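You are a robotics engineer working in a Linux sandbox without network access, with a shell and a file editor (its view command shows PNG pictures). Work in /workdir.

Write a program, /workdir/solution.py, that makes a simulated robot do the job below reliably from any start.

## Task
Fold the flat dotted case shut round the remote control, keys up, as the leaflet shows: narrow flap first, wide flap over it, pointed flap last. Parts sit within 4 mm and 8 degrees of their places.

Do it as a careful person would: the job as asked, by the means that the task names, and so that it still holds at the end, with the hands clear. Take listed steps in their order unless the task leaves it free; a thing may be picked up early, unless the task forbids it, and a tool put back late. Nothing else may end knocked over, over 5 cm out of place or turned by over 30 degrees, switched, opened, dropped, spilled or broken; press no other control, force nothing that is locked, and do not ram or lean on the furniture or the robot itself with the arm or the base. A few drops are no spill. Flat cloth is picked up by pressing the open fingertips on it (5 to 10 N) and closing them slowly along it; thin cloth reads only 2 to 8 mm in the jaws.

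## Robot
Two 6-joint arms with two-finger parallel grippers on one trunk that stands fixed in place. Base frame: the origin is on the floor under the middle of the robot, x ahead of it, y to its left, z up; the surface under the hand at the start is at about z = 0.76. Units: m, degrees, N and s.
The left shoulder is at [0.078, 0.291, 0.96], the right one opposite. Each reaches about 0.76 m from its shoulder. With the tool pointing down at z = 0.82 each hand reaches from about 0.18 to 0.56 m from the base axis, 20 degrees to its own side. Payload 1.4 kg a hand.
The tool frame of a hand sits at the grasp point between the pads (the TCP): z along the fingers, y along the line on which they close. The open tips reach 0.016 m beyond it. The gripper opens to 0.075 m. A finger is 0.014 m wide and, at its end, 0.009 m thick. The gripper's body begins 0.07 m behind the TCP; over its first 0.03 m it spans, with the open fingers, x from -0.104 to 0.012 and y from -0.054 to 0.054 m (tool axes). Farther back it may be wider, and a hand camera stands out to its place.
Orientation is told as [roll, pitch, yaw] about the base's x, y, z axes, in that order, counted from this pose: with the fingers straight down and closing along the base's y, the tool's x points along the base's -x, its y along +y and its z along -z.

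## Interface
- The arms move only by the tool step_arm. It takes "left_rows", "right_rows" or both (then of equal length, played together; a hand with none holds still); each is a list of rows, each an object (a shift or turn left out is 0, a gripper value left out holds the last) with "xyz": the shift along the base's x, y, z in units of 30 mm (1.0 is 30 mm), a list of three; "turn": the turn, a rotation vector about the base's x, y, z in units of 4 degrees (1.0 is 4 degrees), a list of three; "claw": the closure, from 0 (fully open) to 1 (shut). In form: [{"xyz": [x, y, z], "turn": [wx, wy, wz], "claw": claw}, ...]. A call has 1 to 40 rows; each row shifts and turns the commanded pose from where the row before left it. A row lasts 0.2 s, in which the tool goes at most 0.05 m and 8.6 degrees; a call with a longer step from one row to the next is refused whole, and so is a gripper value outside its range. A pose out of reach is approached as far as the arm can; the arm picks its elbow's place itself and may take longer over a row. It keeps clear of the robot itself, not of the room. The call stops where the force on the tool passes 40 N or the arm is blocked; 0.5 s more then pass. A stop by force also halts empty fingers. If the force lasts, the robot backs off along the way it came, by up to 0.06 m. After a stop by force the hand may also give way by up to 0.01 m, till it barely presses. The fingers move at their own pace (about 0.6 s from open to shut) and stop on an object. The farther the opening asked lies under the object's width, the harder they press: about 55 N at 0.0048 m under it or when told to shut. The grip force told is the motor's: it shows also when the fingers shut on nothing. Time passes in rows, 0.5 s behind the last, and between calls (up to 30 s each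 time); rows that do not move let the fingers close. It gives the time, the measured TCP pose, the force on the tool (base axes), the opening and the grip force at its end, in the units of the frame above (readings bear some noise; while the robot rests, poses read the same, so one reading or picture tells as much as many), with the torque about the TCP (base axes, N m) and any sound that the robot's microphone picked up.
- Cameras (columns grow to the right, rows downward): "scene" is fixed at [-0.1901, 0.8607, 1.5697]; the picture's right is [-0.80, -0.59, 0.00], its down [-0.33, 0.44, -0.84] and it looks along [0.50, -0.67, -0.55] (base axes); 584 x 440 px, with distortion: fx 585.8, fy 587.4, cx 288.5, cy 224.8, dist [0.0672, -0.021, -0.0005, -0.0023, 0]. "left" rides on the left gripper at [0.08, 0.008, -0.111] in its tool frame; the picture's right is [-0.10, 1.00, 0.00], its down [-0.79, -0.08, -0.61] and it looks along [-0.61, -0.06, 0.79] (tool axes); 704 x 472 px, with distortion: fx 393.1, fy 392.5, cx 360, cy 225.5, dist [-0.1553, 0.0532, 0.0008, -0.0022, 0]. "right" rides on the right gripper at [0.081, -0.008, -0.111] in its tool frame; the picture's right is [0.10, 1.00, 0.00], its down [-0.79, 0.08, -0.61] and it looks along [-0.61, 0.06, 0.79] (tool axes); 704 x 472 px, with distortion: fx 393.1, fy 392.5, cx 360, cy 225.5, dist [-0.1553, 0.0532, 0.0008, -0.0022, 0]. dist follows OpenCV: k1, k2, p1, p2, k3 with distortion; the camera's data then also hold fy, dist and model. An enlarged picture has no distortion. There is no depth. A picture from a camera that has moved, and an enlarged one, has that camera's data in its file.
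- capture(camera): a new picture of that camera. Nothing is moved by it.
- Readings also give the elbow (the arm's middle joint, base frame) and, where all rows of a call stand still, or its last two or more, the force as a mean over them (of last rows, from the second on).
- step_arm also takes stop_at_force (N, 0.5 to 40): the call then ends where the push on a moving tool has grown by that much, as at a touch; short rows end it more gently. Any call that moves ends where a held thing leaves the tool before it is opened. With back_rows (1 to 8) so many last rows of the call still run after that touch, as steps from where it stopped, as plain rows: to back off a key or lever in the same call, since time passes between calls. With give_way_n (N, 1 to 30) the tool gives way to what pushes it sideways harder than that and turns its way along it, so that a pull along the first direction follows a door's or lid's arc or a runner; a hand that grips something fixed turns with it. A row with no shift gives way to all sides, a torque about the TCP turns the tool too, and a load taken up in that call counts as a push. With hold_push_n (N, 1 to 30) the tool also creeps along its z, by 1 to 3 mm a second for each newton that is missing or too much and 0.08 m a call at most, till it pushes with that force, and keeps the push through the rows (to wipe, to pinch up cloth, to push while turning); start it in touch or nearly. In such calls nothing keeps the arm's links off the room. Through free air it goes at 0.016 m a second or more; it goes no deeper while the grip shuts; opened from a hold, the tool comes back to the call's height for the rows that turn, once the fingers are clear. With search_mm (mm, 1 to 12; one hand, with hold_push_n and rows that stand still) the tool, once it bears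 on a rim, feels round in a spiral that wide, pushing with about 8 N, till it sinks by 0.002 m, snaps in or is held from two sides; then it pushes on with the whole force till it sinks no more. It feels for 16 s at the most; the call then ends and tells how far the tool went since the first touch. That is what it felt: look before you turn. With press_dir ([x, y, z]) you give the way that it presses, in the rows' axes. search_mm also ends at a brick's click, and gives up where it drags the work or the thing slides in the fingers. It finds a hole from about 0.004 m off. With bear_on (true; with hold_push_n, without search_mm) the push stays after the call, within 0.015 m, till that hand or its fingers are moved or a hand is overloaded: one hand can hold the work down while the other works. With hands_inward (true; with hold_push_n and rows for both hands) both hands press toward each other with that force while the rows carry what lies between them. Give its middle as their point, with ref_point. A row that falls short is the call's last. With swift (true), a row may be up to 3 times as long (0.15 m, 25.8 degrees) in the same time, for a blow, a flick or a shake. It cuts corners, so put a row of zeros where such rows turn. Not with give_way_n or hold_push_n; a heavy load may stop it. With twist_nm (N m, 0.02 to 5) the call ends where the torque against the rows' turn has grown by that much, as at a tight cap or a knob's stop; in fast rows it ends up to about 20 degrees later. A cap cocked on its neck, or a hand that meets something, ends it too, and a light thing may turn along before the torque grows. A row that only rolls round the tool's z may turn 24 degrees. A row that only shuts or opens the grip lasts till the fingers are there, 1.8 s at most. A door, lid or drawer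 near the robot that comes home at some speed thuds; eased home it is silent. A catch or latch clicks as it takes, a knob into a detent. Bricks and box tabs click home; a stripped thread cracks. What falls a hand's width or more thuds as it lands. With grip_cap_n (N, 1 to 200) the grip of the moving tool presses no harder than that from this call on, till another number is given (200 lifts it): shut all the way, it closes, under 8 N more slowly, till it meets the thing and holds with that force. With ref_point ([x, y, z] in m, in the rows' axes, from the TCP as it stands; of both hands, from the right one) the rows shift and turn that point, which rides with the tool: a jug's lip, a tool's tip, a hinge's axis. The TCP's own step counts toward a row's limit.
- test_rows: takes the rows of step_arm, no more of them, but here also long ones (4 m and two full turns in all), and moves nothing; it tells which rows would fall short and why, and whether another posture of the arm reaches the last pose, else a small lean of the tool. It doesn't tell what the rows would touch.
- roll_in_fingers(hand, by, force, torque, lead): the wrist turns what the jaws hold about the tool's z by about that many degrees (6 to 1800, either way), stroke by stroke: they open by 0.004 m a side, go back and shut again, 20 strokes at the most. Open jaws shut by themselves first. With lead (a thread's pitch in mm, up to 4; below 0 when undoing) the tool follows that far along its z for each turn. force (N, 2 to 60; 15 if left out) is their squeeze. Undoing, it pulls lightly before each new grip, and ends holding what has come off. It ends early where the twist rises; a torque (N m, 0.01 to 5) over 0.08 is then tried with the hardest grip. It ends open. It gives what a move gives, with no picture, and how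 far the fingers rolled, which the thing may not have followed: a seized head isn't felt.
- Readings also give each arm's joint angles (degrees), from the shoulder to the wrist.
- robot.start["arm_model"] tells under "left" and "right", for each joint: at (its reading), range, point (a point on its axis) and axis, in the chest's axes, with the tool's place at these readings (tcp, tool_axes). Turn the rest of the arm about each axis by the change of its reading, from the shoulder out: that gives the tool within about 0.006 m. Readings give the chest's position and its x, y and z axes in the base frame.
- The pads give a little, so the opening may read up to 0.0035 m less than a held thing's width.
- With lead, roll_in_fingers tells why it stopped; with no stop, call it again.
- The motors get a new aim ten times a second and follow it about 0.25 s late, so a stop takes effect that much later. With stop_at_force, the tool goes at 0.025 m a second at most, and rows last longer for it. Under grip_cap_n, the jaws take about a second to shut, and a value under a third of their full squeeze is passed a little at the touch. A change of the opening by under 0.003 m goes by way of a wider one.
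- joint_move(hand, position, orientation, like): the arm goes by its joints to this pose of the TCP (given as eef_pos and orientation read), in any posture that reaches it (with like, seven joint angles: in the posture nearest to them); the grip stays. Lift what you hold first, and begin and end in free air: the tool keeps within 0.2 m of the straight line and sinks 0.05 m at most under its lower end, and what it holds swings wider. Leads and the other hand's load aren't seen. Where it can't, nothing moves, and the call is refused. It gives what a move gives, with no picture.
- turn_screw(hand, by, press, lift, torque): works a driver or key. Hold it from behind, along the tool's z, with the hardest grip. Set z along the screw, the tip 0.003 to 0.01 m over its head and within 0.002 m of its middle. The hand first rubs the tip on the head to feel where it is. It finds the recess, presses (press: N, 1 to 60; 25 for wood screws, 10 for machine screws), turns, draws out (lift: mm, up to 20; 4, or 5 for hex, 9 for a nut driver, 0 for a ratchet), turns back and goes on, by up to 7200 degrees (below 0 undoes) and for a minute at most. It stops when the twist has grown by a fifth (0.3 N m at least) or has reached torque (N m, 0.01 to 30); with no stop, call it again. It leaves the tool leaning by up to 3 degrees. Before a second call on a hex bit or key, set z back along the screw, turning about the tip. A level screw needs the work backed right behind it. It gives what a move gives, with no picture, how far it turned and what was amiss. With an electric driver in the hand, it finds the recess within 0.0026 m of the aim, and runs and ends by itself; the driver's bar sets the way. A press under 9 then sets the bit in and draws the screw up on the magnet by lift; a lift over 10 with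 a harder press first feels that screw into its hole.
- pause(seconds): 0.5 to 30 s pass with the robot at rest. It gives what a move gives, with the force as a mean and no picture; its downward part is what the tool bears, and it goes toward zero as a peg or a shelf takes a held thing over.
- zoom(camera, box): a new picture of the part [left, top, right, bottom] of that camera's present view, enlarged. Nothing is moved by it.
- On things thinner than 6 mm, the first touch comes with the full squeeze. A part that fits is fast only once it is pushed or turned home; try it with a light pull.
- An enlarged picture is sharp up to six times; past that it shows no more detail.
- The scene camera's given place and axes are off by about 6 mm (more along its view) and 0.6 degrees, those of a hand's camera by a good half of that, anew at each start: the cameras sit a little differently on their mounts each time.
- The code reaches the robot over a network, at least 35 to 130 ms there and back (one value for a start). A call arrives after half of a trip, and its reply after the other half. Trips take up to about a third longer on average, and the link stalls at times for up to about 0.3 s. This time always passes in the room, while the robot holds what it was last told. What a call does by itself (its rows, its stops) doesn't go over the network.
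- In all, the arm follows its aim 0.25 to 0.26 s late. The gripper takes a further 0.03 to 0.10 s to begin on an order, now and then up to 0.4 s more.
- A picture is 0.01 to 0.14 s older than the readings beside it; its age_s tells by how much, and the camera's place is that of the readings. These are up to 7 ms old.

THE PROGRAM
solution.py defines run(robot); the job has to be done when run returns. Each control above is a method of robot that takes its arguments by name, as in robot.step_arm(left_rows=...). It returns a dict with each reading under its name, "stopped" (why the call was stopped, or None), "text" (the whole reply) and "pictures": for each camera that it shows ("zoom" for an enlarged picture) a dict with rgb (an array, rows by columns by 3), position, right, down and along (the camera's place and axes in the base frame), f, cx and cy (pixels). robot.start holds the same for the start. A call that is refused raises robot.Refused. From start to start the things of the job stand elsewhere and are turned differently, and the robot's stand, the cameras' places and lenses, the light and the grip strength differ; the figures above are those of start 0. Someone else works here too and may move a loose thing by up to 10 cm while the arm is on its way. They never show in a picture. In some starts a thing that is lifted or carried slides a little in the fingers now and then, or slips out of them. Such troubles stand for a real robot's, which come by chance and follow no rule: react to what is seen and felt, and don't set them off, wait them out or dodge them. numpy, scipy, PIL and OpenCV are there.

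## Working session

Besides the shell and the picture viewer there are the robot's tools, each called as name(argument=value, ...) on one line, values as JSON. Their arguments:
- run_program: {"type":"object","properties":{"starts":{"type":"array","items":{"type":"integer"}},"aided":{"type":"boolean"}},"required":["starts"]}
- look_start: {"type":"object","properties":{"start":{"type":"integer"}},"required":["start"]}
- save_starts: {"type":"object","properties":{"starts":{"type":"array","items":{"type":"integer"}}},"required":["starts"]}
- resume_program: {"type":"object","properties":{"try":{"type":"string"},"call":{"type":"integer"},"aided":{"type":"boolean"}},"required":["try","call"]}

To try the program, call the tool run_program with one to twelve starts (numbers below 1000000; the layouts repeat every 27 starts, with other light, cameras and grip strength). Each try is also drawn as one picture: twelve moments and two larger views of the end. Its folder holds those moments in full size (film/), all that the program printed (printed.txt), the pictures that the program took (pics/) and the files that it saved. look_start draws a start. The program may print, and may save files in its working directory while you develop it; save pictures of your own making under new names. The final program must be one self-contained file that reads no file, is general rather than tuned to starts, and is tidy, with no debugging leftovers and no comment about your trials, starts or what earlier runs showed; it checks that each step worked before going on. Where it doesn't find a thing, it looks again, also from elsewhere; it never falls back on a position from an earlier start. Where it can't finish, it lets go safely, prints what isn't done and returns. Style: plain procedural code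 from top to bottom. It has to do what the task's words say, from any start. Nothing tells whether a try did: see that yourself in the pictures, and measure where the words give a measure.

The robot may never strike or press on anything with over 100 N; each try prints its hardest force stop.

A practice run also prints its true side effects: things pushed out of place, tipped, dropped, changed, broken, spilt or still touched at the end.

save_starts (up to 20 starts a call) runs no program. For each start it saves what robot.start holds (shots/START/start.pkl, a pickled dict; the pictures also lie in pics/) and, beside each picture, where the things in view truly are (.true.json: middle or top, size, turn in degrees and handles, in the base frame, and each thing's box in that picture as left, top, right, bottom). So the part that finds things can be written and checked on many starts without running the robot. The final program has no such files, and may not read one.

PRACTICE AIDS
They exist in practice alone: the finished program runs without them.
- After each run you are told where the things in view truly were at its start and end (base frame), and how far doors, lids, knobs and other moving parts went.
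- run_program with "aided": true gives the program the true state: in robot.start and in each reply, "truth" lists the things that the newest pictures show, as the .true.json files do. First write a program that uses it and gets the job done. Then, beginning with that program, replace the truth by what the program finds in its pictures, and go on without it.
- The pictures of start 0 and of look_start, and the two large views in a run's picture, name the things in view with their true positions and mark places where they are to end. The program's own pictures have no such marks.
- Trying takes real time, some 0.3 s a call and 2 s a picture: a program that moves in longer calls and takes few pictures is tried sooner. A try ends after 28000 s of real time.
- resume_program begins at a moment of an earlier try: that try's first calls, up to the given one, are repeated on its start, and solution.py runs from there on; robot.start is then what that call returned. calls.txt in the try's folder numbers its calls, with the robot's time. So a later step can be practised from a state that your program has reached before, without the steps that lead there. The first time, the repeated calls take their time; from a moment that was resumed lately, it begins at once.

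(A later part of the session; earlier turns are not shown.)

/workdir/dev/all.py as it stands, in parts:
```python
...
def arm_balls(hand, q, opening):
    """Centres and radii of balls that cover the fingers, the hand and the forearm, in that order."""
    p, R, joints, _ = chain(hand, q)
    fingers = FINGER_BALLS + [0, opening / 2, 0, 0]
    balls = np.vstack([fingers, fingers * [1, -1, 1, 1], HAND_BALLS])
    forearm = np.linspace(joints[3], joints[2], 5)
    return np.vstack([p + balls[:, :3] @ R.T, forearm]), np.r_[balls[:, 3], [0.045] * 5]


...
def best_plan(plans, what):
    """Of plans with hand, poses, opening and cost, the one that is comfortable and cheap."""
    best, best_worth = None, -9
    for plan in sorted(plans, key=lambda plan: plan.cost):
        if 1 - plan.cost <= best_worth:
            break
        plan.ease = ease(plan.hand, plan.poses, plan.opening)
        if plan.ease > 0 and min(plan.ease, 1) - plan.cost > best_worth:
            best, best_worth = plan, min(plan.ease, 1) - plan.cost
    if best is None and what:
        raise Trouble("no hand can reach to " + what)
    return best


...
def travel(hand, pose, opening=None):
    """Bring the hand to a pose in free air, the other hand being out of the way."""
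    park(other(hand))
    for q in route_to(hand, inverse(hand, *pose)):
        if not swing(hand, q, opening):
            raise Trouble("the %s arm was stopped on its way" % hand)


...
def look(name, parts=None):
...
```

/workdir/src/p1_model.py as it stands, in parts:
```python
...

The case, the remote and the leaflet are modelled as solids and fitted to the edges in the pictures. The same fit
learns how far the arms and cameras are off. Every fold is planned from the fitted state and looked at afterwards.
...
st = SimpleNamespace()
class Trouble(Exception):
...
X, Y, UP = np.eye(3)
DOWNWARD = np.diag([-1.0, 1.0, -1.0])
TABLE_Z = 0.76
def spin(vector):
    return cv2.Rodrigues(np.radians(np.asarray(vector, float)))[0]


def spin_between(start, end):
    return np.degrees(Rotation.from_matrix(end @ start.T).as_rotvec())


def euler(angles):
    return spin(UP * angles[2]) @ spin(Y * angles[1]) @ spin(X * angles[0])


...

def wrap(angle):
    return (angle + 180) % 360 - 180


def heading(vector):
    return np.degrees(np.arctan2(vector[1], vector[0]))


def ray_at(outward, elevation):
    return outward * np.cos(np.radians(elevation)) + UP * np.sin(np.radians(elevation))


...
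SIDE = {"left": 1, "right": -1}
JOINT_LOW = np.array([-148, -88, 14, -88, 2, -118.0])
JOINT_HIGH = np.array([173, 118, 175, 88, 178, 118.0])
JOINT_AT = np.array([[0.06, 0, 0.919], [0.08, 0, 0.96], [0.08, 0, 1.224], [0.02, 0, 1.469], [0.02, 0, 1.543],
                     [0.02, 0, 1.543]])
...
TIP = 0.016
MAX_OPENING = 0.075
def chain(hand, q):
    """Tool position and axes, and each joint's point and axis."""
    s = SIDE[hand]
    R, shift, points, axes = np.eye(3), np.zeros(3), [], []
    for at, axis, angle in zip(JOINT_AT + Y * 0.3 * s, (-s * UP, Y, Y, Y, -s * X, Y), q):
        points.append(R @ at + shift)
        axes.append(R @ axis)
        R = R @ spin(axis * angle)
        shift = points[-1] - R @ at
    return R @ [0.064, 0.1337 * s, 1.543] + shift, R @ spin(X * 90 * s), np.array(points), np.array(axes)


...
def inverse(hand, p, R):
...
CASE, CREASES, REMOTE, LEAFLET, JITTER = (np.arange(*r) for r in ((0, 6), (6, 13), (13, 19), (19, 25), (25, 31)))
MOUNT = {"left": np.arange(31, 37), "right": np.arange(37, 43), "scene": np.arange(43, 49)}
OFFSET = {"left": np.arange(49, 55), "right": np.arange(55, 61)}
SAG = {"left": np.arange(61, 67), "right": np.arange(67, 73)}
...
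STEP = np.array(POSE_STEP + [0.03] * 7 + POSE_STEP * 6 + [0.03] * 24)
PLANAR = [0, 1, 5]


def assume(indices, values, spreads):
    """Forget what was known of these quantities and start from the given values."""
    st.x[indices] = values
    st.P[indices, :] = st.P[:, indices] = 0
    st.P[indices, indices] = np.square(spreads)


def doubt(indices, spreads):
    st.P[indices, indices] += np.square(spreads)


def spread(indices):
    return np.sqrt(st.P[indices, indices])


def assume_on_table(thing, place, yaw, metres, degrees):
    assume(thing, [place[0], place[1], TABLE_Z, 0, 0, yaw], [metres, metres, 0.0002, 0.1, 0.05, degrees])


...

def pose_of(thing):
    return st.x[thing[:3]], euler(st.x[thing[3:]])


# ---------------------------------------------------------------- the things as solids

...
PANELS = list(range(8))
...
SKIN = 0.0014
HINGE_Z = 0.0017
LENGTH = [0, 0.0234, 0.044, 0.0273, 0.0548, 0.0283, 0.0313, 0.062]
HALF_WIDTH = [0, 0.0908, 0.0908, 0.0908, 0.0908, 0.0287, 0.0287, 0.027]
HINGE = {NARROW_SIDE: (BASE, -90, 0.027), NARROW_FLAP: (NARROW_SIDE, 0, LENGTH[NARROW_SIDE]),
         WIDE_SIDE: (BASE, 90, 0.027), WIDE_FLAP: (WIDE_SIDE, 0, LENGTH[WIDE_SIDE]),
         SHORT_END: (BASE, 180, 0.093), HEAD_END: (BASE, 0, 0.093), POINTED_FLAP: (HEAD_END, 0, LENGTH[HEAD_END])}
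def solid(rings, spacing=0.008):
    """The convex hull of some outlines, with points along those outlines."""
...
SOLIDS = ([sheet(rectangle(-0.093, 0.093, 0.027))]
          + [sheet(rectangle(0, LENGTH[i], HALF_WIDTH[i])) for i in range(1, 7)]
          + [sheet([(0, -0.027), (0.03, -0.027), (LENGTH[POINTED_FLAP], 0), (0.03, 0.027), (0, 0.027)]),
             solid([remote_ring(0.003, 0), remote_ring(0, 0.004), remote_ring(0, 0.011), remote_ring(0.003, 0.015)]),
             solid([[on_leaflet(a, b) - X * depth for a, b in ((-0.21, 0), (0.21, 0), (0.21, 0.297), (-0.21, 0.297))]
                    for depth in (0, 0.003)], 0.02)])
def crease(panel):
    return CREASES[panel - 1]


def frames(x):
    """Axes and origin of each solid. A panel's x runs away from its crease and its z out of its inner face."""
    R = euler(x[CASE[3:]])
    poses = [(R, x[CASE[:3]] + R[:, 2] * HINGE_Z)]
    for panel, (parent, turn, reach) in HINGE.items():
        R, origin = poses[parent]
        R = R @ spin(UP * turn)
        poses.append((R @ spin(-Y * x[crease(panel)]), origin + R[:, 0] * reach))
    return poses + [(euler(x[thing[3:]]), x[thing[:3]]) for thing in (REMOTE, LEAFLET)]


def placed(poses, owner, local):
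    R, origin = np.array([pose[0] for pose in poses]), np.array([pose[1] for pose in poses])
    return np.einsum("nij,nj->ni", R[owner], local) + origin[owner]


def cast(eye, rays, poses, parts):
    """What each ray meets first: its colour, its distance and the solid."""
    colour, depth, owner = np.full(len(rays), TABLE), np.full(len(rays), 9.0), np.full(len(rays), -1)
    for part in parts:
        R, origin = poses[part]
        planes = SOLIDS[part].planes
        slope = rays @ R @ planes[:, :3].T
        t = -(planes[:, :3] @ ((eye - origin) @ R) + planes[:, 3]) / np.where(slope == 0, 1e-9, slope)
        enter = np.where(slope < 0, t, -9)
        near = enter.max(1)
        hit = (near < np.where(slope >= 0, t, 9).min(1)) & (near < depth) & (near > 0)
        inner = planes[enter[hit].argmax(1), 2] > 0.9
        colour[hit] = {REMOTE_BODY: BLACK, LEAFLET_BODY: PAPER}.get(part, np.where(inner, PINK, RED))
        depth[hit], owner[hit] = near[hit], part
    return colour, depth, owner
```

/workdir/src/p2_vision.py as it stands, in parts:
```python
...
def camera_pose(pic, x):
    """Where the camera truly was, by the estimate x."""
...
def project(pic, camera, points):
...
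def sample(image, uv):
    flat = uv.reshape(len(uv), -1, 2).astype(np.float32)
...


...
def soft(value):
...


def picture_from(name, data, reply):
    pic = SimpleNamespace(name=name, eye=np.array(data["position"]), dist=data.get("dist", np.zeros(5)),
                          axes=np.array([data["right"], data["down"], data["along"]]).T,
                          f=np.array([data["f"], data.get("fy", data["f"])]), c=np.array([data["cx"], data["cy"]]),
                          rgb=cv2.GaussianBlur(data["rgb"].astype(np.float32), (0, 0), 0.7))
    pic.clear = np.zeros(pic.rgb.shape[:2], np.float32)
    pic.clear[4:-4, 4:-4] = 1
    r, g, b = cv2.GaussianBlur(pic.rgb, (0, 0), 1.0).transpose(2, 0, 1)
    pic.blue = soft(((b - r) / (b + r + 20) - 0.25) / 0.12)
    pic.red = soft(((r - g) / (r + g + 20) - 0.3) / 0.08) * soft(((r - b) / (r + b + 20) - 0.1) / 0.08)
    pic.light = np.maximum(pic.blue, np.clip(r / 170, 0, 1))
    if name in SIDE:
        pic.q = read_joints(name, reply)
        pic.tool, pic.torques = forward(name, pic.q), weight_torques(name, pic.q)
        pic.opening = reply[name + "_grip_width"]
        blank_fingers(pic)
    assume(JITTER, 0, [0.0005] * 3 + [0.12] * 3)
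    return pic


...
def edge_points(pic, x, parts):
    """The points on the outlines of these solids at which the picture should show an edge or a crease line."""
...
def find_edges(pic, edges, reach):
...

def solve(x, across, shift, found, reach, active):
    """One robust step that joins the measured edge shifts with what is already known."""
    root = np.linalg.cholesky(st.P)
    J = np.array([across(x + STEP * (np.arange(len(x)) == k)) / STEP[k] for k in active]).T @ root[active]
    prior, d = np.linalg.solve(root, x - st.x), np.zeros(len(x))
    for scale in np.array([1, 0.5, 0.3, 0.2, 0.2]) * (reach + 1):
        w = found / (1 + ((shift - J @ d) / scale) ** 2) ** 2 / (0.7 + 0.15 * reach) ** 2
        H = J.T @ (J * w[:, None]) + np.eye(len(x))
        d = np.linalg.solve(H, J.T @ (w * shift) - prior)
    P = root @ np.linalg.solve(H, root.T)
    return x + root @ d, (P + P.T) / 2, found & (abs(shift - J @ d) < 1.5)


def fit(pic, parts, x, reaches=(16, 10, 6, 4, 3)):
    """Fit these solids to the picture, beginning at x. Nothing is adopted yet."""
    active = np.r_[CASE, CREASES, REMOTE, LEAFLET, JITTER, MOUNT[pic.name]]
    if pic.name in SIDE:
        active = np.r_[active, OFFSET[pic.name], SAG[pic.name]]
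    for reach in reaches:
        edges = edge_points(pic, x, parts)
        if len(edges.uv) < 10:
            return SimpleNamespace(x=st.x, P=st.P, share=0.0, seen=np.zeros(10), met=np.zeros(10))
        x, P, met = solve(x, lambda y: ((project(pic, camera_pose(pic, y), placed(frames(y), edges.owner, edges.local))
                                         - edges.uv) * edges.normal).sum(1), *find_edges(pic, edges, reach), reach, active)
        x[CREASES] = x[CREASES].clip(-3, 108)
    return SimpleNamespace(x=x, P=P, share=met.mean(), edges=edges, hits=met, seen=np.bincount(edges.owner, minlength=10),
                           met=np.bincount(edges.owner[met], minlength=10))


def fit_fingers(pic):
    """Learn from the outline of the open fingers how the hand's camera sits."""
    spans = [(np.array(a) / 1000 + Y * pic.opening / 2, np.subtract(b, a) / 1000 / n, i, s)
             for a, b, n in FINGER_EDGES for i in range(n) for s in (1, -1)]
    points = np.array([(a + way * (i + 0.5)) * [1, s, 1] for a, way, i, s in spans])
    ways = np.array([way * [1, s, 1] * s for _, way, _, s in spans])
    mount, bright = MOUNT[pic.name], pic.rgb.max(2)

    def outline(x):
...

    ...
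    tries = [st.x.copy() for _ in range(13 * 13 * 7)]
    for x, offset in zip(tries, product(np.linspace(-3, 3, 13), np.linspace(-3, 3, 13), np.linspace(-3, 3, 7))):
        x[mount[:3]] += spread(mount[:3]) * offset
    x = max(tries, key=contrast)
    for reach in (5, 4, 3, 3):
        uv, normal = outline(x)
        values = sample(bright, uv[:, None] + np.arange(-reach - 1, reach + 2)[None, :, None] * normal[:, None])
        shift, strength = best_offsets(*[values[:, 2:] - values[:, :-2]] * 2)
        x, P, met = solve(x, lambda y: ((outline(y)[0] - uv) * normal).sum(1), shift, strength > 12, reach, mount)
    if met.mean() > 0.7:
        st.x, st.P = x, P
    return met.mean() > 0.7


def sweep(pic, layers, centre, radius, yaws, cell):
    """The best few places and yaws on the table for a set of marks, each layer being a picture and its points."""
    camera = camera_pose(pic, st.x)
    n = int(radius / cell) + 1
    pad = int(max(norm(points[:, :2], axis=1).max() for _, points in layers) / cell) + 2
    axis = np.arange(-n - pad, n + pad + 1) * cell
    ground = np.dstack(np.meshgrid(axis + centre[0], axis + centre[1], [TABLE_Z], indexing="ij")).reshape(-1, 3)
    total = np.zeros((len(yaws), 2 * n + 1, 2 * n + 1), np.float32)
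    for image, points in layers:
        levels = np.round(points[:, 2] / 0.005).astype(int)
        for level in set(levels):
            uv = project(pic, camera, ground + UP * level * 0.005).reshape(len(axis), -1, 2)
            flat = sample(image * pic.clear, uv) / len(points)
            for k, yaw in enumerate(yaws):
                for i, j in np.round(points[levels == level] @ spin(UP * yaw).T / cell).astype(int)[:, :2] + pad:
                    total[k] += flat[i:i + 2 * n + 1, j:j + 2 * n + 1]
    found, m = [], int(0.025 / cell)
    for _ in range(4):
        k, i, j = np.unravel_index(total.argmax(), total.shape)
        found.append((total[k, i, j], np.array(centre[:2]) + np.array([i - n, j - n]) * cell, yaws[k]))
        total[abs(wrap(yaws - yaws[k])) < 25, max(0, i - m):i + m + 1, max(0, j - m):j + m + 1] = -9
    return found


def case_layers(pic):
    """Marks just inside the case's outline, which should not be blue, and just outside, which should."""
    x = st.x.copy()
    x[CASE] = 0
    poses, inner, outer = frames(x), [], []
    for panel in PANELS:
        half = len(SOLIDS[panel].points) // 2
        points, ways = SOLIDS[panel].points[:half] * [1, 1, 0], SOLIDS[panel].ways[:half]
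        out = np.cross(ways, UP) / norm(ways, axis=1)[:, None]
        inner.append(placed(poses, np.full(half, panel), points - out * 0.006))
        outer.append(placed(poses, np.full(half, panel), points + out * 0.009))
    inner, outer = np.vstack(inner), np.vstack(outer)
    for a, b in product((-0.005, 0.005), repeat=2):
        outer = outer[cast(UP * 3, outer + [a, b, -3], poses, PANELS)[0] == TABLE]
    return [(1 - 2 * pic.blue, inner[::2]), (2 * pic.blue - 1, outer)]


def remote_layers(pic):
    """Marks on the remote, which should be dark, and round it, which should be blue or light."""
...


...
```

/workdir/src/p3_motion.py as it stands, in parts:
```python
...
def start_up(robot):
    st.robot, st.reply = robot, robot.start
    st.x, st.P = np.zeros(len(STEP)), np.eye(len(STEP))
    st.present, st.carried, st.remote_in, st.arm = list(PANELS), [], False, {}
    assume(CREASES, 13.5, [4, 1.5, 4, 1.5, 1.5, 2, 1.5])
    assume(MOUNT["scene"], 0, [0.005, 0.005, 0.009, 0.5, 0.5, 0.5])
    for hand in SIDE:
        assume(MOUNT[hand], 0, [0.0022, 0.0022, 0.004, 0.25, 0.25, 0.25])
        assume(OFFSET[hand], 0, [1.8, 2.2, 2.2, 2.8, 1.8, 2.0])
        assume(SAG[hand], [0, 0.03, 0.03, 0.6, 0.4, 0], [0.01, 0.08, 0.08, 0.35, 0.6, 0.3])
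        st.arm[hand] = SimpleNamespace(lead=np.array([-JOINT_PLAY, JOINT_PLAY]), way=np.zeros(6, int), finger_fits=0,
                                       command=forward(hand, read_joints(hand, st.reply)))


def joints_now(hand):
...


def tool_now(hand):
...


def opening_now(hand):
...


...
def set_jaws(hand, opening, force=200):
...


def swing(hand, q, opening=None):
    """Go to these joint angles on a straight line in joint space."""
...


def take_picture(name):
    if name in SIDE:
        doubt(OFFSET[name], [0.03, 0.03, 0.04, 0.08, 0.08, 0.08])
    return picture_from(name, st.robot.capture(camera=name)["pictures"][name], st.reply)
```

View /tmp/m2.png

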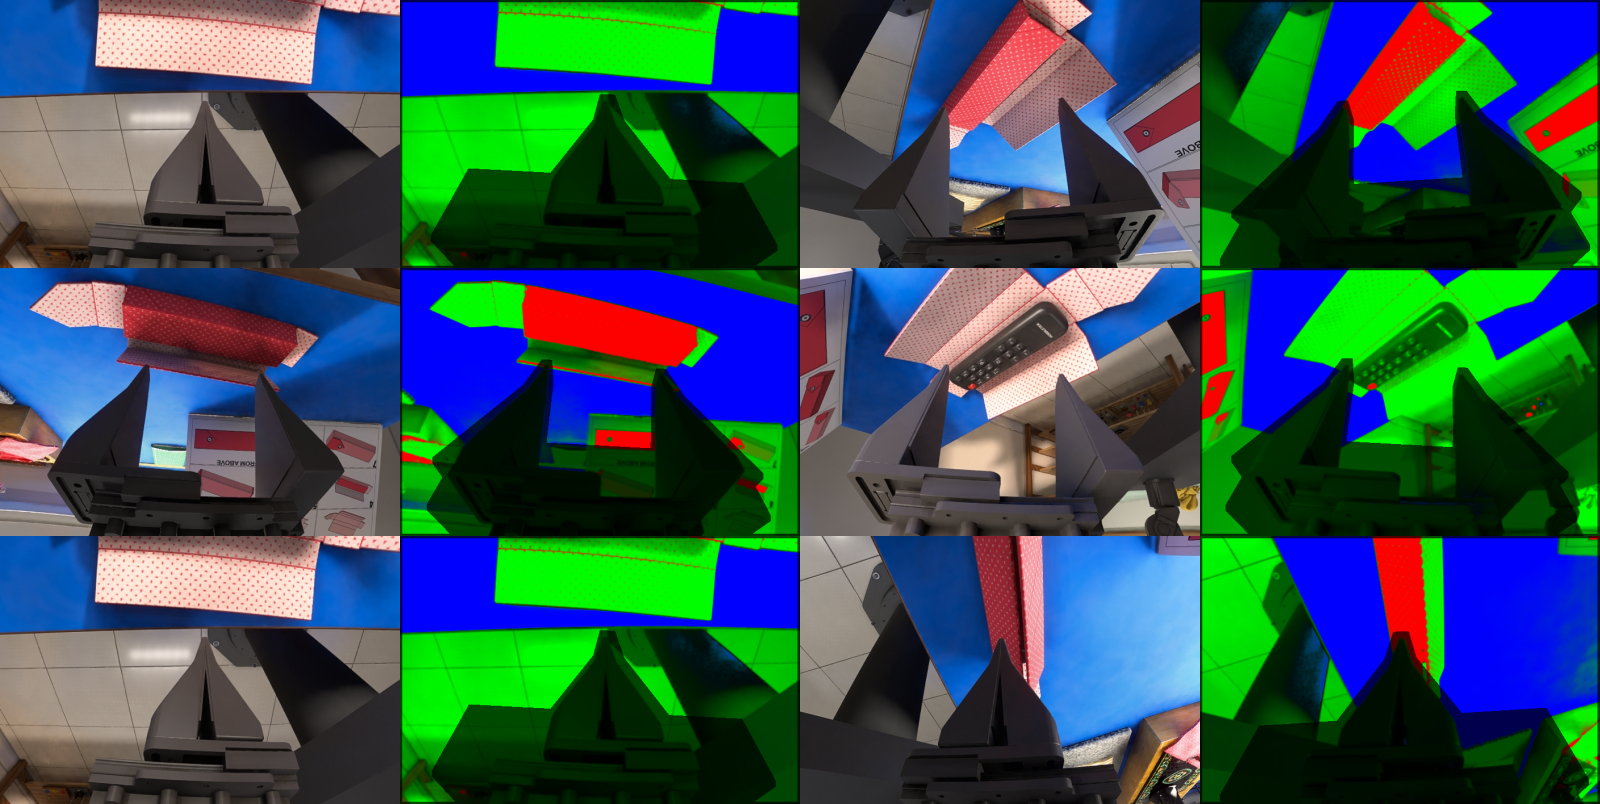

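```bash
cd /workdir; cp -r src /tmp/src_old; python3 - <<'E'
import re
p='src/p1_model.py'; s=open(p).read()
s=s.replace('''def pose_of(thing):
    return st.x[thing[:3]], euler(st.x[thing[3:]])


''','')
s=s.replace('''    """Axes and origin of each solid. A panel's x runs away from its crease and its z out of its inner face."""
''','''    """Axes and origin of each solid. A panel's x runs away from its crease and its z out of its inner face.
    The remote's x runs away from its red key; once it lies in the case, its pose is counted from the case's."""
''')
s=s.replace('''    return poses + [(euler(x[thing[3:]]), x[thing[:3]]) for thing in (REMOTE, LEAFLET)]
''','''    return poses + [(euler(pose[3:]), pose[:3]) for pose in (x[REMOTE] + x[CASE] * st.remote_in, x[LEAFLET])]
''')
s=s.replace('''def frames(x):''','''def angle(panel):
    return st.x[crease(panel)]


def elevation(panel):
    return 0 if panel == BASE else angle(panel) + elevation(HINGE[panel][0])


def outward(panel):
    parent, turn, _ = HINGE[panel]
    return spin(UP * (st.x[CASE[5]] + turn))[:, 0] if parent == BASE else outward(parent)


def changed(indices, values, x=None):
    x = (st.x if x is None else x).copy()
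    x[indices] = values
    return x


def frames(x):''')
s=s.replace('''def cast(eye''','''def outline_of(parts, x):
    poses = frames(x)
    return np.vstack([SOLIDS[part].points @ poses[part][0].T + poses[part][1] for part in parts])


def cast(eye''')
s=s.replace('''def wrap(angle):
    return (angle + 180) % 360 - 180''','''def wrap(degrees):
    return (degrees + 180) % 360 - 180''')
s=s.replace('''def ray_at(outward, elevation):
    return outward * np.cos(np.radians(elevation)) + UP * np.sin(np.radians(elevation))''','''def ray_at(level, degrees):
    return level * np.cos(np.radians(degrees)) + UP * np.sin(np.radians(degrees))''')
s=s.replace('for at, axis, angle in zip(JOINT_AT','for at, axis, turn in zip(JOINT_AT').replace('R = R @ spin(axis * angle)','R = R @ spin(axis * turn)')
s=s.replace('''PLANAR = [0, 1, 5]
''','''PLANAR = [0, 1, 5]
THINGS = np.r_[CASE, CREASES, REMOTE]
''')
s=s.replace('''HINGE_Z = 0.0017
''','''HINGE_Z = 0.0017
FLOOR = HINGE_Z + SKIN
REMOTE_TOP = 0.015
RED_KEY = np.array([-0.068, -0.012, 0.017])
''')
open(p,'w').write(s)

p='src/p2_vision.py'; s=open(p).read()
s=s.replace("soft(((b - r) / (b + r + 20) - 0.25) / 0.12)","soft(((b - r) / (b + r + 20) - 0.18) / 0.08)")
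s=s.replace("def solve(x, across, shift, found, reach, active):","def solve(x, P, across, shift, found, reach, active):").replace("root = np.linalg.cholesky(st.P)","root = np.linalg.cholesky(P)")
a=s.index('def fit(pic'); b=s.index('def fit_fingers')
s=s[:a]+'''def fit_edges(pic, parts, x, prior):
    active = np.r_[THINGS, LEAFLET, JITTER, MOUNT[pic.name]]
    if pic.name in SIDE:
        active = np.r_[active, OFFSET[pic.name], SAG[pic.name]]
    for reach in (16, 10, 6, 4, 3) if pic.name in SIDE else (8, 6, 4, 3):
        edges = edge_points(pic, x, parts)
        if len(edges.uv) < 10:
            return SimpleNamespace(x=st.x, P=st.P, share=0.0, seen=np.zeros(10), met=np.zeros(10))
        across = lambda y: ((project(pic, camera_pose(pic, y), placed(frames(y), edges.owner, edges.local))
                             - edges.uv) * edges.normal).sum(1)
        x, P, met = solve(x, prior, across, *find_edges(pic, edges, reach), reach, active)
        x[CREASES] = x[CREASES].clip(-3, 108)
    return SimpleNamespace(x=x, P=P, share=met.mean(), edges=edges, hits=met, seen=np.bincount(edges.owner, minlength=10),
                           met=np.bincount(edges.owner[met], minlength=10))


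def fit(pic, parts, start):
    """Fit these solids to the picture. Where the outcome is a surprise, the things have moved, not the cameras."""
    result = fit_edges(pic, parts, start, st.P)
    change = result.x - st.x
    if change @ np.linalg.solve(st.P, change) > 60:
        change = np.maximum(abs(change), abs(start - st.x))[THINGS]
        result = fit_edges(pic, parts, start, st.P + np.diag(changed(THINGS, 4 * change ** 2, 0 * start)))
    return result


def adopt(result):
    st.x, st.P = result.x, result.P


'''+s[b:]
s=s.replace("x, P, met = solve(x, lambda y: ((outline(y)[0]","x, P, met = solve(x, st.P, lambda y: ((outline(y)[0]")
s=s.replace('''    x = st.x.copy()
    x[CASE] = 0
    poses, inner, outer = frames(x), [], []''','''    poses, inner, outer = frames(changed(CASE, 0)), [], []''')
s=s.replace('''found.append((total[k, i, j], np.array(centre[:2]) + np.array([i - n, j - n]) * cell, yaws[k]))''','''found.append([centre[0] + (i - n) * cell, centre[1] + (j - n) * cell, yaws[k]])''')
s+='''

def shown_at(pic, image, points):
    return sample(image * pic.clear, project(pic, camera_pose(pic, st.x), points))


def colour_clues(pic):
    """Rays through the surroundings of the case, and how badly each colour would suit what they show."""
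    eye, axes = camera_pose(pic, st.x)
    rays = np.dstack(np.meshgrid(np.arange(-420, 420, 6), np.arange(-270, 270, 6), pic.f[:1])).reshape(-1, 3) @ axes.T
    rays /= norm(rays, axis=1)[:, None]
    near = norm(np.cross(rays, case_middle() - eye), axis=1) < 0.25
    rays = rays[near & (rays[:, 2] < -0.1) & (shown_at(pic, 1, eye + rays) > 0.99)]
    if len(rays) < 50:
        return None
    blue, red, light = (shown_at(pic, image, eye + rays) for image in (pic.blue, pic.red, pic.light))
    bare = on_map(cv2.erode(st.free, np.ones((5, 5))), eye + rays * ((TABLE_Z - eye[2]) / rays[:, 2:]))
    return SimpleNamespace(rays=rays @ axes, costs=np.c_[(1 - blue) * bare, blue + red * 0.6 + (light < 0.3) * 0.4,
                                                         1 - red * 0.99, blue + red + (light > 0.95) * 0.3, blue])


def misfit(pic, clues, x):
    """The share of the case's area in which the picture has other colours than this state would give."""
    eye, axes = camera_pose(pic, x)
    colour, _, owner = cast(eye, clues.rays @ axes.T, frames(x), st.present)
    return clues.costs[np.arange(len(colour)), colour].sum() / (np.isin(owner, PANELS).sum() + 100)


def refolded(pic, clues, x):
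    """The state x with the creases that suit the picture's colours best."""
    eye, axes = camera_pose(pic, x)
    rays = clues.rays @ axes.T
    for chain_of in [(WIDE_SIDE, WIDE_FLAP), (NARROW_SIDE, NARROW_FLAP), (HEAD_END, POINTED_FLAP), (SHORT_END,)]:
        rest, limit, _ = cast(eye, rays, frames(x), [part for part in st.present if part not in chain_of])
        creases = crease(np.array(chain_of))

        def cost(angles):
            colour, depth, _ = cast(eye, rays, frames(changed(creases, angles, x)), chain_of)
            return (clues.costs[np.arange(len(rays)), np.where(depth < limit, colour, rest)].sum()
                    + 0.2 * abs(angles - st.x[creases]).sum())

        best = min([x[creases]] + list(np.array(list(product(range(4, 105, 12), repeat=len(creases))))), key=cost)
        x = changed(creases, min(best + np.array(list(product((0, -4, 4), repeat=len(creases)))), key=cost), x)
    return x


# ---------------------------------------------------------------- the free part of the table

CELL = 0.01
MAP = np.dstack(np.meshgrid(np.arange(0.1, 0.9, CELL), np.arange(-0.6, 0.6, CELL), [TABLE_Z], indexing="ij")).reshape(80, -1, 3)


def on_map(image, points):
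    return sample(image, (points - MAP[0, 0])[:, 1::-1] / CELL)


def map_of(parts):
    """The cells under these solids."""
    return (cast(UP * 9, MAP.reshape(-1, 3) - UP * 9, frames(st.x), parts)[2] >= 0).reshape(MAP.shape[:2]).astype(np.uint8)


def note_free_table(pic, parts):
    blue = shown_at(pic, pic.blue, MAP.reshape(-1, 3)).reshape(MAP.shape[:2])
    st.free = np.maximum(st.free, (blue > 0.7) | (cv2.dilate(map_of(parts), np.ones((5, 5))) > 0))


def depth_in(cells):
    """For each cell how far inside the given ones it is, below zero outside them."""
    inside, outside = (cv2.distanceTransform(mask.astype(np.uint8), cv2.DIST_L2, 5) for mask in (cells > 0, cells == 0))
    return (np.where(cells > 0, inside - 0.5, 0.5 - outside) * CELL).astype(np.float32)
'''
open(p,'w').write(s)

p='src/p3_motion.py'; s=open(p).read()
s=s.replace('''    st.present, st.carried, st.remote_in, st.arm = list(PANELS), [], False, {}
''','''    st.present, st.remote_in, st.holding, st.arm = [], False, None, {}
    st.free = np.zeros(MAP.shape[:2], np.float32)
''')
s=s[:s.index('def take_picture')]
open(p,'w').write(s)
E
cat > src/p4_plan.py <<'E'
# ---------------------------------------------------------------- keeping clear

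HAND_BALLS = np.array([(x, y, z, 0.004) for x, y, z in product((-0.1, -0.045, 0.008), (-0.05, 0, 0.05), (-0.074, -0.096))]
                      + [(0.088, 0, -0.121, 0.03), (0.05, 0, -0.105, 0.015), (-0.044, 0, -0.13, 0.04),
                         (-0.044, 0, -0.166, 0.045)])
FINGER_BALLS = np.array([(x, y, z, 0.001) for z, thick in zip(np.linspace(0.015, -0.057, 7), (2, 3, 5, 9, 14, 19, 24))
                         for x in np.linspace(0.005, 0.7 * z - 0.018, 3) for y in (0.001, thick / 1000)])
BODY = slice(2 * len(FINGER_BALLS), None)
CHEST_X = 0.15
WORK_RIGHT, WORK_CORNER = -0.47, 0.98
PARKED = {hand: inverse(hand, np.array([0.24, 0.39 * s, 1.0]), DOWNWARD) for hand, s in SIDE.items()}


def other(hand):
    return "left" if hand == "right" else "right"


def arm_balls(hand, q, opening):
    """Centres and radii of balls that cover the fingers, the hand and the forearm, in that order."""
    p, R, joints, _ = chain(hand, q)
    fingers = FINGER_BALLS + [0, opening / 2, 0, 0]
    balls = np.vstack([fingers, fingers * [1, -1, 1, 1], HAND_BALLS])
    forearm = joints[3] + np.arange(5)[:, None] / 4 * (joints[2] - joints[3])
    return np.vstack([p + balls[:, :3] @ R.T, forearm]), np.r_[balls[:, 3], [0.045] * 5]


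PARKED_BALLS = {hand: [values[BODY] for values in arm_balls(hand, PARKED[hand], MAX_OPENING)] for hand in SIDE}


def gap_to(parts, poses, centres, radii=0.0):
    gaps = [((centres - poses[part][1]) @ poses[part][0] @ SOLIDS[part].planes[:, :3].T + SOLIDS[part].planes[:, 3]).max(1)
            for part in parts]
    return (np.min(gaps, 0) - radii).min() if gaps else 1.0


def clearance(hand, centres, radii, poses):
    """The least gap to the table, the robot, the leaflet and the bounds of the work area. Fingers may meet the table."""
    x, y, z = centres.T
    idle, idle_radii = PARKED_BALLS[other(hand)]
    return min((z - radii)[BODY].min() - TABLE_Z, (x - radii)[:-5].min() - CHEST_X,
               (norm(centres[BODY, None] - idle, axis=2) - radii[BODY, None] - idle_radii).min() - 0.02,
               gap_to([LEAFLET_BODY], poses, centres, radii) - 0.005,
               np.maximum(y - WORK_RIGHT, 0.4 - x).min() + 0.02, (WORK_CORNER - x + y).min() + 0.02)


def Plan(hand, poses, opening=MAX_OPENING, cost=0.0, avoid=(), **more):
    return SimpleNamespace(hand=hand, poses=poses, opening=opening, cost=cost, avoid=avoid, **more)


def ease(plan, solids):
    """How comfortably the arm takes the poses of a plan: 1 is ample, under 0 is impossible."""
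    path = [inverse(plan.hand, *pose) for pose in plan.poses]
    if any(q is None for q in path):
        return -9.0
    read = np.array(path) - st.x[OFFSET[plan.hand]]
    least = min(1, (np.minimum(read - JOINT_LOW, JOINT_HIGH - read).min() - 6) / 15)
    for q in path:
        if least < 0:
            break
        balls = arm_balls(plan.hand, q, plan.opening)
        least = min(least, clearance(plan.hand, *balls, solids) / 0.02, (gap_to(plan.avoid, solids, *balls) - 0.002) / 0.008)
    return least


def effort(plan):
    q = inverse(plan.hand, *plan.poses[0])
    return 9 if q is None else abs(q - joints_now(plan.hand)).max() / 400


def best_plan(plans, effort_counts=True):
    """The plan that is comfortable and cheap, or None."""
    solids, best = frames(st.x), None
    for cost, plan in sorted(((plan.cost + (effort_counts and effort(plan)), plan) for plan in plans), key=lambda pair: pair[0]):
        if best and 1 - cost <= best.worth:
            break
        plan.ease = ease(plan, solids)
        plan.worth = plan.ease - cost
        if plan.ease > 0 and (not best or plan.worth > best.worth):
            best = plan
    return best


def raised(q, by):
    return np.clip(q + np.array([0, -by, 0.3 * by, 0.7 * by, 0, 0]), JOINT_LOW + 4, JOINT_HIGH - 10)


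def route_to(hand, goal, opening):
    """Joint angles to pass through on the way to the goal: the directest route that keeps clear, or the clearest."""
    start, solids = joints_now(hand), frames(st.x)
    things = [part for part in st.present if part != LEAFLET_BODY]

    def gap(q):
        both = [arm_balls(hand, q, width) for width in (opening, opening_now(hand))]
        return min(min(clearance(hand, *balls, solids), gap_to(things, solids, *balls), balls[0][:, 2].min() - TABLE_Z)
                   for balls in both)

    ends = [(gap(q) - 0.003, q) for q in (start, goal)]

    def shortfall(route):
        return max(0, *(min(0.025, *(near + abs(q - end).max() * 0.0005 for near, end in ends)) - gap(q)
                        for a, b in zip([start] + route, route) for q in np.linspace(a, b, 3 + int(abs(b - a).max() / 5))))

    routes = [[goal]] + [[raised(start, by), raised(goal, by), goal] for by in (10, 20)]
    routes += [[raised(start, 15), np.r_[q[0], PARKED[hand][1:4], q[4:]], raised(goal, 15), goal] for q in (start, goal)]
    return next((route for route in routes if shortfall(route) == 0), None) or min(routes, key=shortfall)


def go_to(hand, goal, opening):
    for q in route_to(hand, goal, opening):
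        if not swing(hand, q, opening):
            raise Trouble("the %s arm was stopped on its way" % hand)


def park(hand):
    if abs(joints_now(hand) - PARKED[hand]).max() > 6:
        go_to(hand, PARKED[hand], MAX_OPENING)


def travel(hand, pose, opening):
    """Bring the hand to a pose in free air, the other hand being out of the way."""
    park(other(hand))
    go_to(hand, inverse(hand, *pose), opening)


def lifted(pose, height):
    return pose[0] + UP * height, pose[1]


def summit(x):
    return outline_of(PANELS, x)[:, 2].max()


def above(pose, height):
    """The pose raised until the fingertips are well over that height."""
    return lifted(pose, max(0.0, height + 0.02 + TIP - pose[0][2]))


# ---------------------------------------------------------------- looking

CAMERA_AT = np.array([0.08, 0, -0.111])


def view(hands, target, distance=0.27, unlike=()):
    """Bring the target into a hand's camera just above the fingertips, from another side than in the poses to be unlike."""
    plans = []
    for hand, scale, yaw, pitch in product(hands, (1, 1.2), range(-180, 180, 20), (0, -20, -40)):
        R = euler([0, pitch, yaw]) @ DOWNWARD
        p = target - R @ (CAMERA_AT + distance * scale * np.array([-0.46, 0, 0.888]))
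        sameness = sum(max(0, 1 - norm(spin_between(R, pose[1])) / 60) for pose in unlike)
        if p[2] > summit(st.x) + 0.035:
            plans.append(Plan(hand, [(p, R)], cost=R[2, 2] + scale + sameness))
    plan = best_plan(plans)
    if not plan:
        raise Trouble("no hand can get a view")
    travel(plan.hand, plan.poses[0], MAX_OPENING)
    return plan


def take_picture(name):
    data = st.robot.capture(camera=name)["pictures"][name]
    pic = picture_from(name, data, st.reply)
    if name in SIDE:
        doubt(OFFSET[name], [0.03, 0.03, 0.04, 0.08, 0.08, 0.08])
        if pic.opening > 0.07 and st.arm[name].finger_fits < 3:
            st.arm[name].finger_fits += fit_fingers(pic)
            pic = picture_from(name, data, st.reply)
    return pic


def case_middle():
    return st.x[CASE[:3]] + UP * 0.015


def remote_place():
    R, at = frames(st.x)[REMOTE_BODY]
    return np.array([at[0], at[1], heading(R[:, 0])])


def remote_shows():
    return st.remote_in and elevation(NARROW_FLAP) < 140


def match_case(pic):
    """Bring the estimate of the case up to date. True if it was seen, False if it is not there, None if out of sight."""
    parts, clues = PANELS + [REMOTE_BODY] * remote_shows(), colour_clues(pic)
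    best = fit(pic, parts, st.x)
    if clues is None or best.seen.sum() < 25:
        return None
    flaw = lambda result: misfit(pic, clues, result.x) + 0.3 * (1 - result.share)
    if flaw(best) > 0.13:
        yaws = st.x[CASE[5]] + np.arange(-48, 49, 4)
        starts = [changed(CASE[PLANAR], place) for place in sweep(pic, case_layers(pic), st.x[CASE], 0.14, yaws, 0.005)]
        start = min(starts, key=lambda x: misfit(pic, clues, x))
        rival = min((fit(pic, parts, x) for x in (start, refolded(pic, clues, start), refolded(pic, clues, st.x))), key=flaw)
        best = rival if flaw(rival) < flaw(best) - 0.02 else best
    if best.share < 0.55 or flaw(best) > 0.4:
        return False
    adopt(best)
    if not st.remote_in:
        note_free_table(pic, PANELS)
    return True


def key_redness(pic, x):
    """How red the remote is where its power key should be, and where it would be if it lay the other way round."""
    R, at = frames(x)[REMOTE_BODY]
    patch = np.array(list(product((-0.004, 0, 0.004), (-0.002, 0, 0.002), [0]))) + RED_KEY
    return [sample(pic.red * pic.clear, project(pic, camera_pose(pic, x), at + patch * [s, s, 1] @ R.T)).mean() for s in (1, -1)]


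def match_remote(pic, radius=0.16):
    """Bring the estimate of the remote up to date. True if it was seen."""
    def sound(result):
        return result.share > 0.7 and result.met.sum() > 22 and max(key_redness(pic, result.x)) > 0.4

    if st.remote_in:
        st.x[REMOTE] += st.x[CASE]
        st.remote_in = False
    best = fit(pic, [REMOTE_BODY], st.x)
    if not sound(best) or best.share < 0.85:
        places = sweep(pic, remote_layers(pic), st.x[REMOTE], radius, np.arange(0, 180, 4), 0.005)
        known, results = (st.x.copy(), st.P.copy()), [best]
        for x, y, yaw in places:
            height = FLOOR if on_map(map_of(PANELS), np.array([[x, y, 0]]))[0] else 0.0
            assume(REMOTE, [x, y, TABLE_Z + height, 0, 0, yaw], [0.02, 0.02, 0.0003 + height / 2] + [0.1 + 1000 * height] * 2 + [8])
            results.append(fit(pic, [REMOTE_BODY], st.x))
        st.x, st.P = known
        best = max(results, key=lambda result: sound(result) * result.share * result.met.sum())
    if not sound(best):
        return False
    adopt(best)
    if np.argmax(key_redness(pic, st.x)):
        assume(REMOTE, st.x[REMOTE] * [1, 1, 1, -1, -1, 1] + [0, 0, 0, 0, 0, 180], spread(REMOTE) * 2)
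    return True


def find_on_table(pic, thing, parts, layers, yaws, cell):
    """Search the whole work area of a picture for a thing."""
    results = []
    for x, y, yaw in sweep(pic, layers, (0.55, 0.05), 0.32, yaws, cell):
        assume_on_table(thing, (x, y), yaw, 0.02, 5)
        results.append(fit(pic, parts, st.x))
    adopt(results[0] if thing is LEAFLET else max(results, key=lambda result: result.share * result.met.sum()))


def look_at_case(hands, distance=0.27, unlike=()):
    """Look at the case, from farther off and from other sides if need be. Gives the pose that it was seen from."""
    tried = list(unlike)
    for attempt in range(5):
        if attempt == 3:
            for hand in SIDE:
                park(hand)
            pic = take_picture("scene")
            find_on_table(pic, CASE, PANELS, case_layers(pic), np.arange(0, 360, 6), 0.007)
        plan = view(hands if attempt < 2 else SIDE, case_middle(), distance + 0.05 * min(attempt, 2), tried)
        if match_case(take_picture(plan.hand)):
            return plan.poses[0]
        tried.append(plan.poses[0])
    raise Trouble("the case is not to be seen")


def look_at_remote(must=True):
    """Look where the remote is thought to be, then over the rest of the table."""
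    tried = []
    for spot in [None, None, (0.5, -0.2), (0.58, -0.12), (0.42, -0.3), (0.45, 0.0), (0.45, 0.15)][:7 if must else 4]:
        if spot:
            st.remote_in = False
            assume_on_table(REMOTE, spot, 0, 0.1, 90)
        target = np.r_[remote_place()[:2], TABLE_Z]
        plan = view(SIDE, target, 0.36 if tried else 0.27, tried[-1:])
        tried.append(plan.poses[0])
        if match_remote(take_picture(plan.hand), 0.24):
            st.present = sorted({*st.present, REMOTE_BODY})
            return True
    if must:
        raise Trouble("the remote is not to be seen with its keys up")
    return False


def approach(make_plans, what, match=match_case):
    """Go to the beginning of the best plan and look again from there, until the plan still holds after the look."""
    for attempt in range(5):
        plan = best_plan(make_plans())
        if not plan:
            raise Trouble("no hand can reach to " + what)
        p, R = tool_now(plan.hand)
        if attempt and norm(p - plan.poses[0][0]) < 0.02 and norm(spin_between(R, plan.poses[0][1])) < 8:
            return plan
        travel(plan.hand, plan.poses[0], plan.opening)
        if match(take_picture(plan.hand)) is False:
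            look_at_case([plan.hand]) if match is match_case else look_at_remote()
            set_jaws(plan.hand, plan.opening)
    raise Trouble("the plan to %s keeps changing" % what)


E
```

```text
(no output)
```

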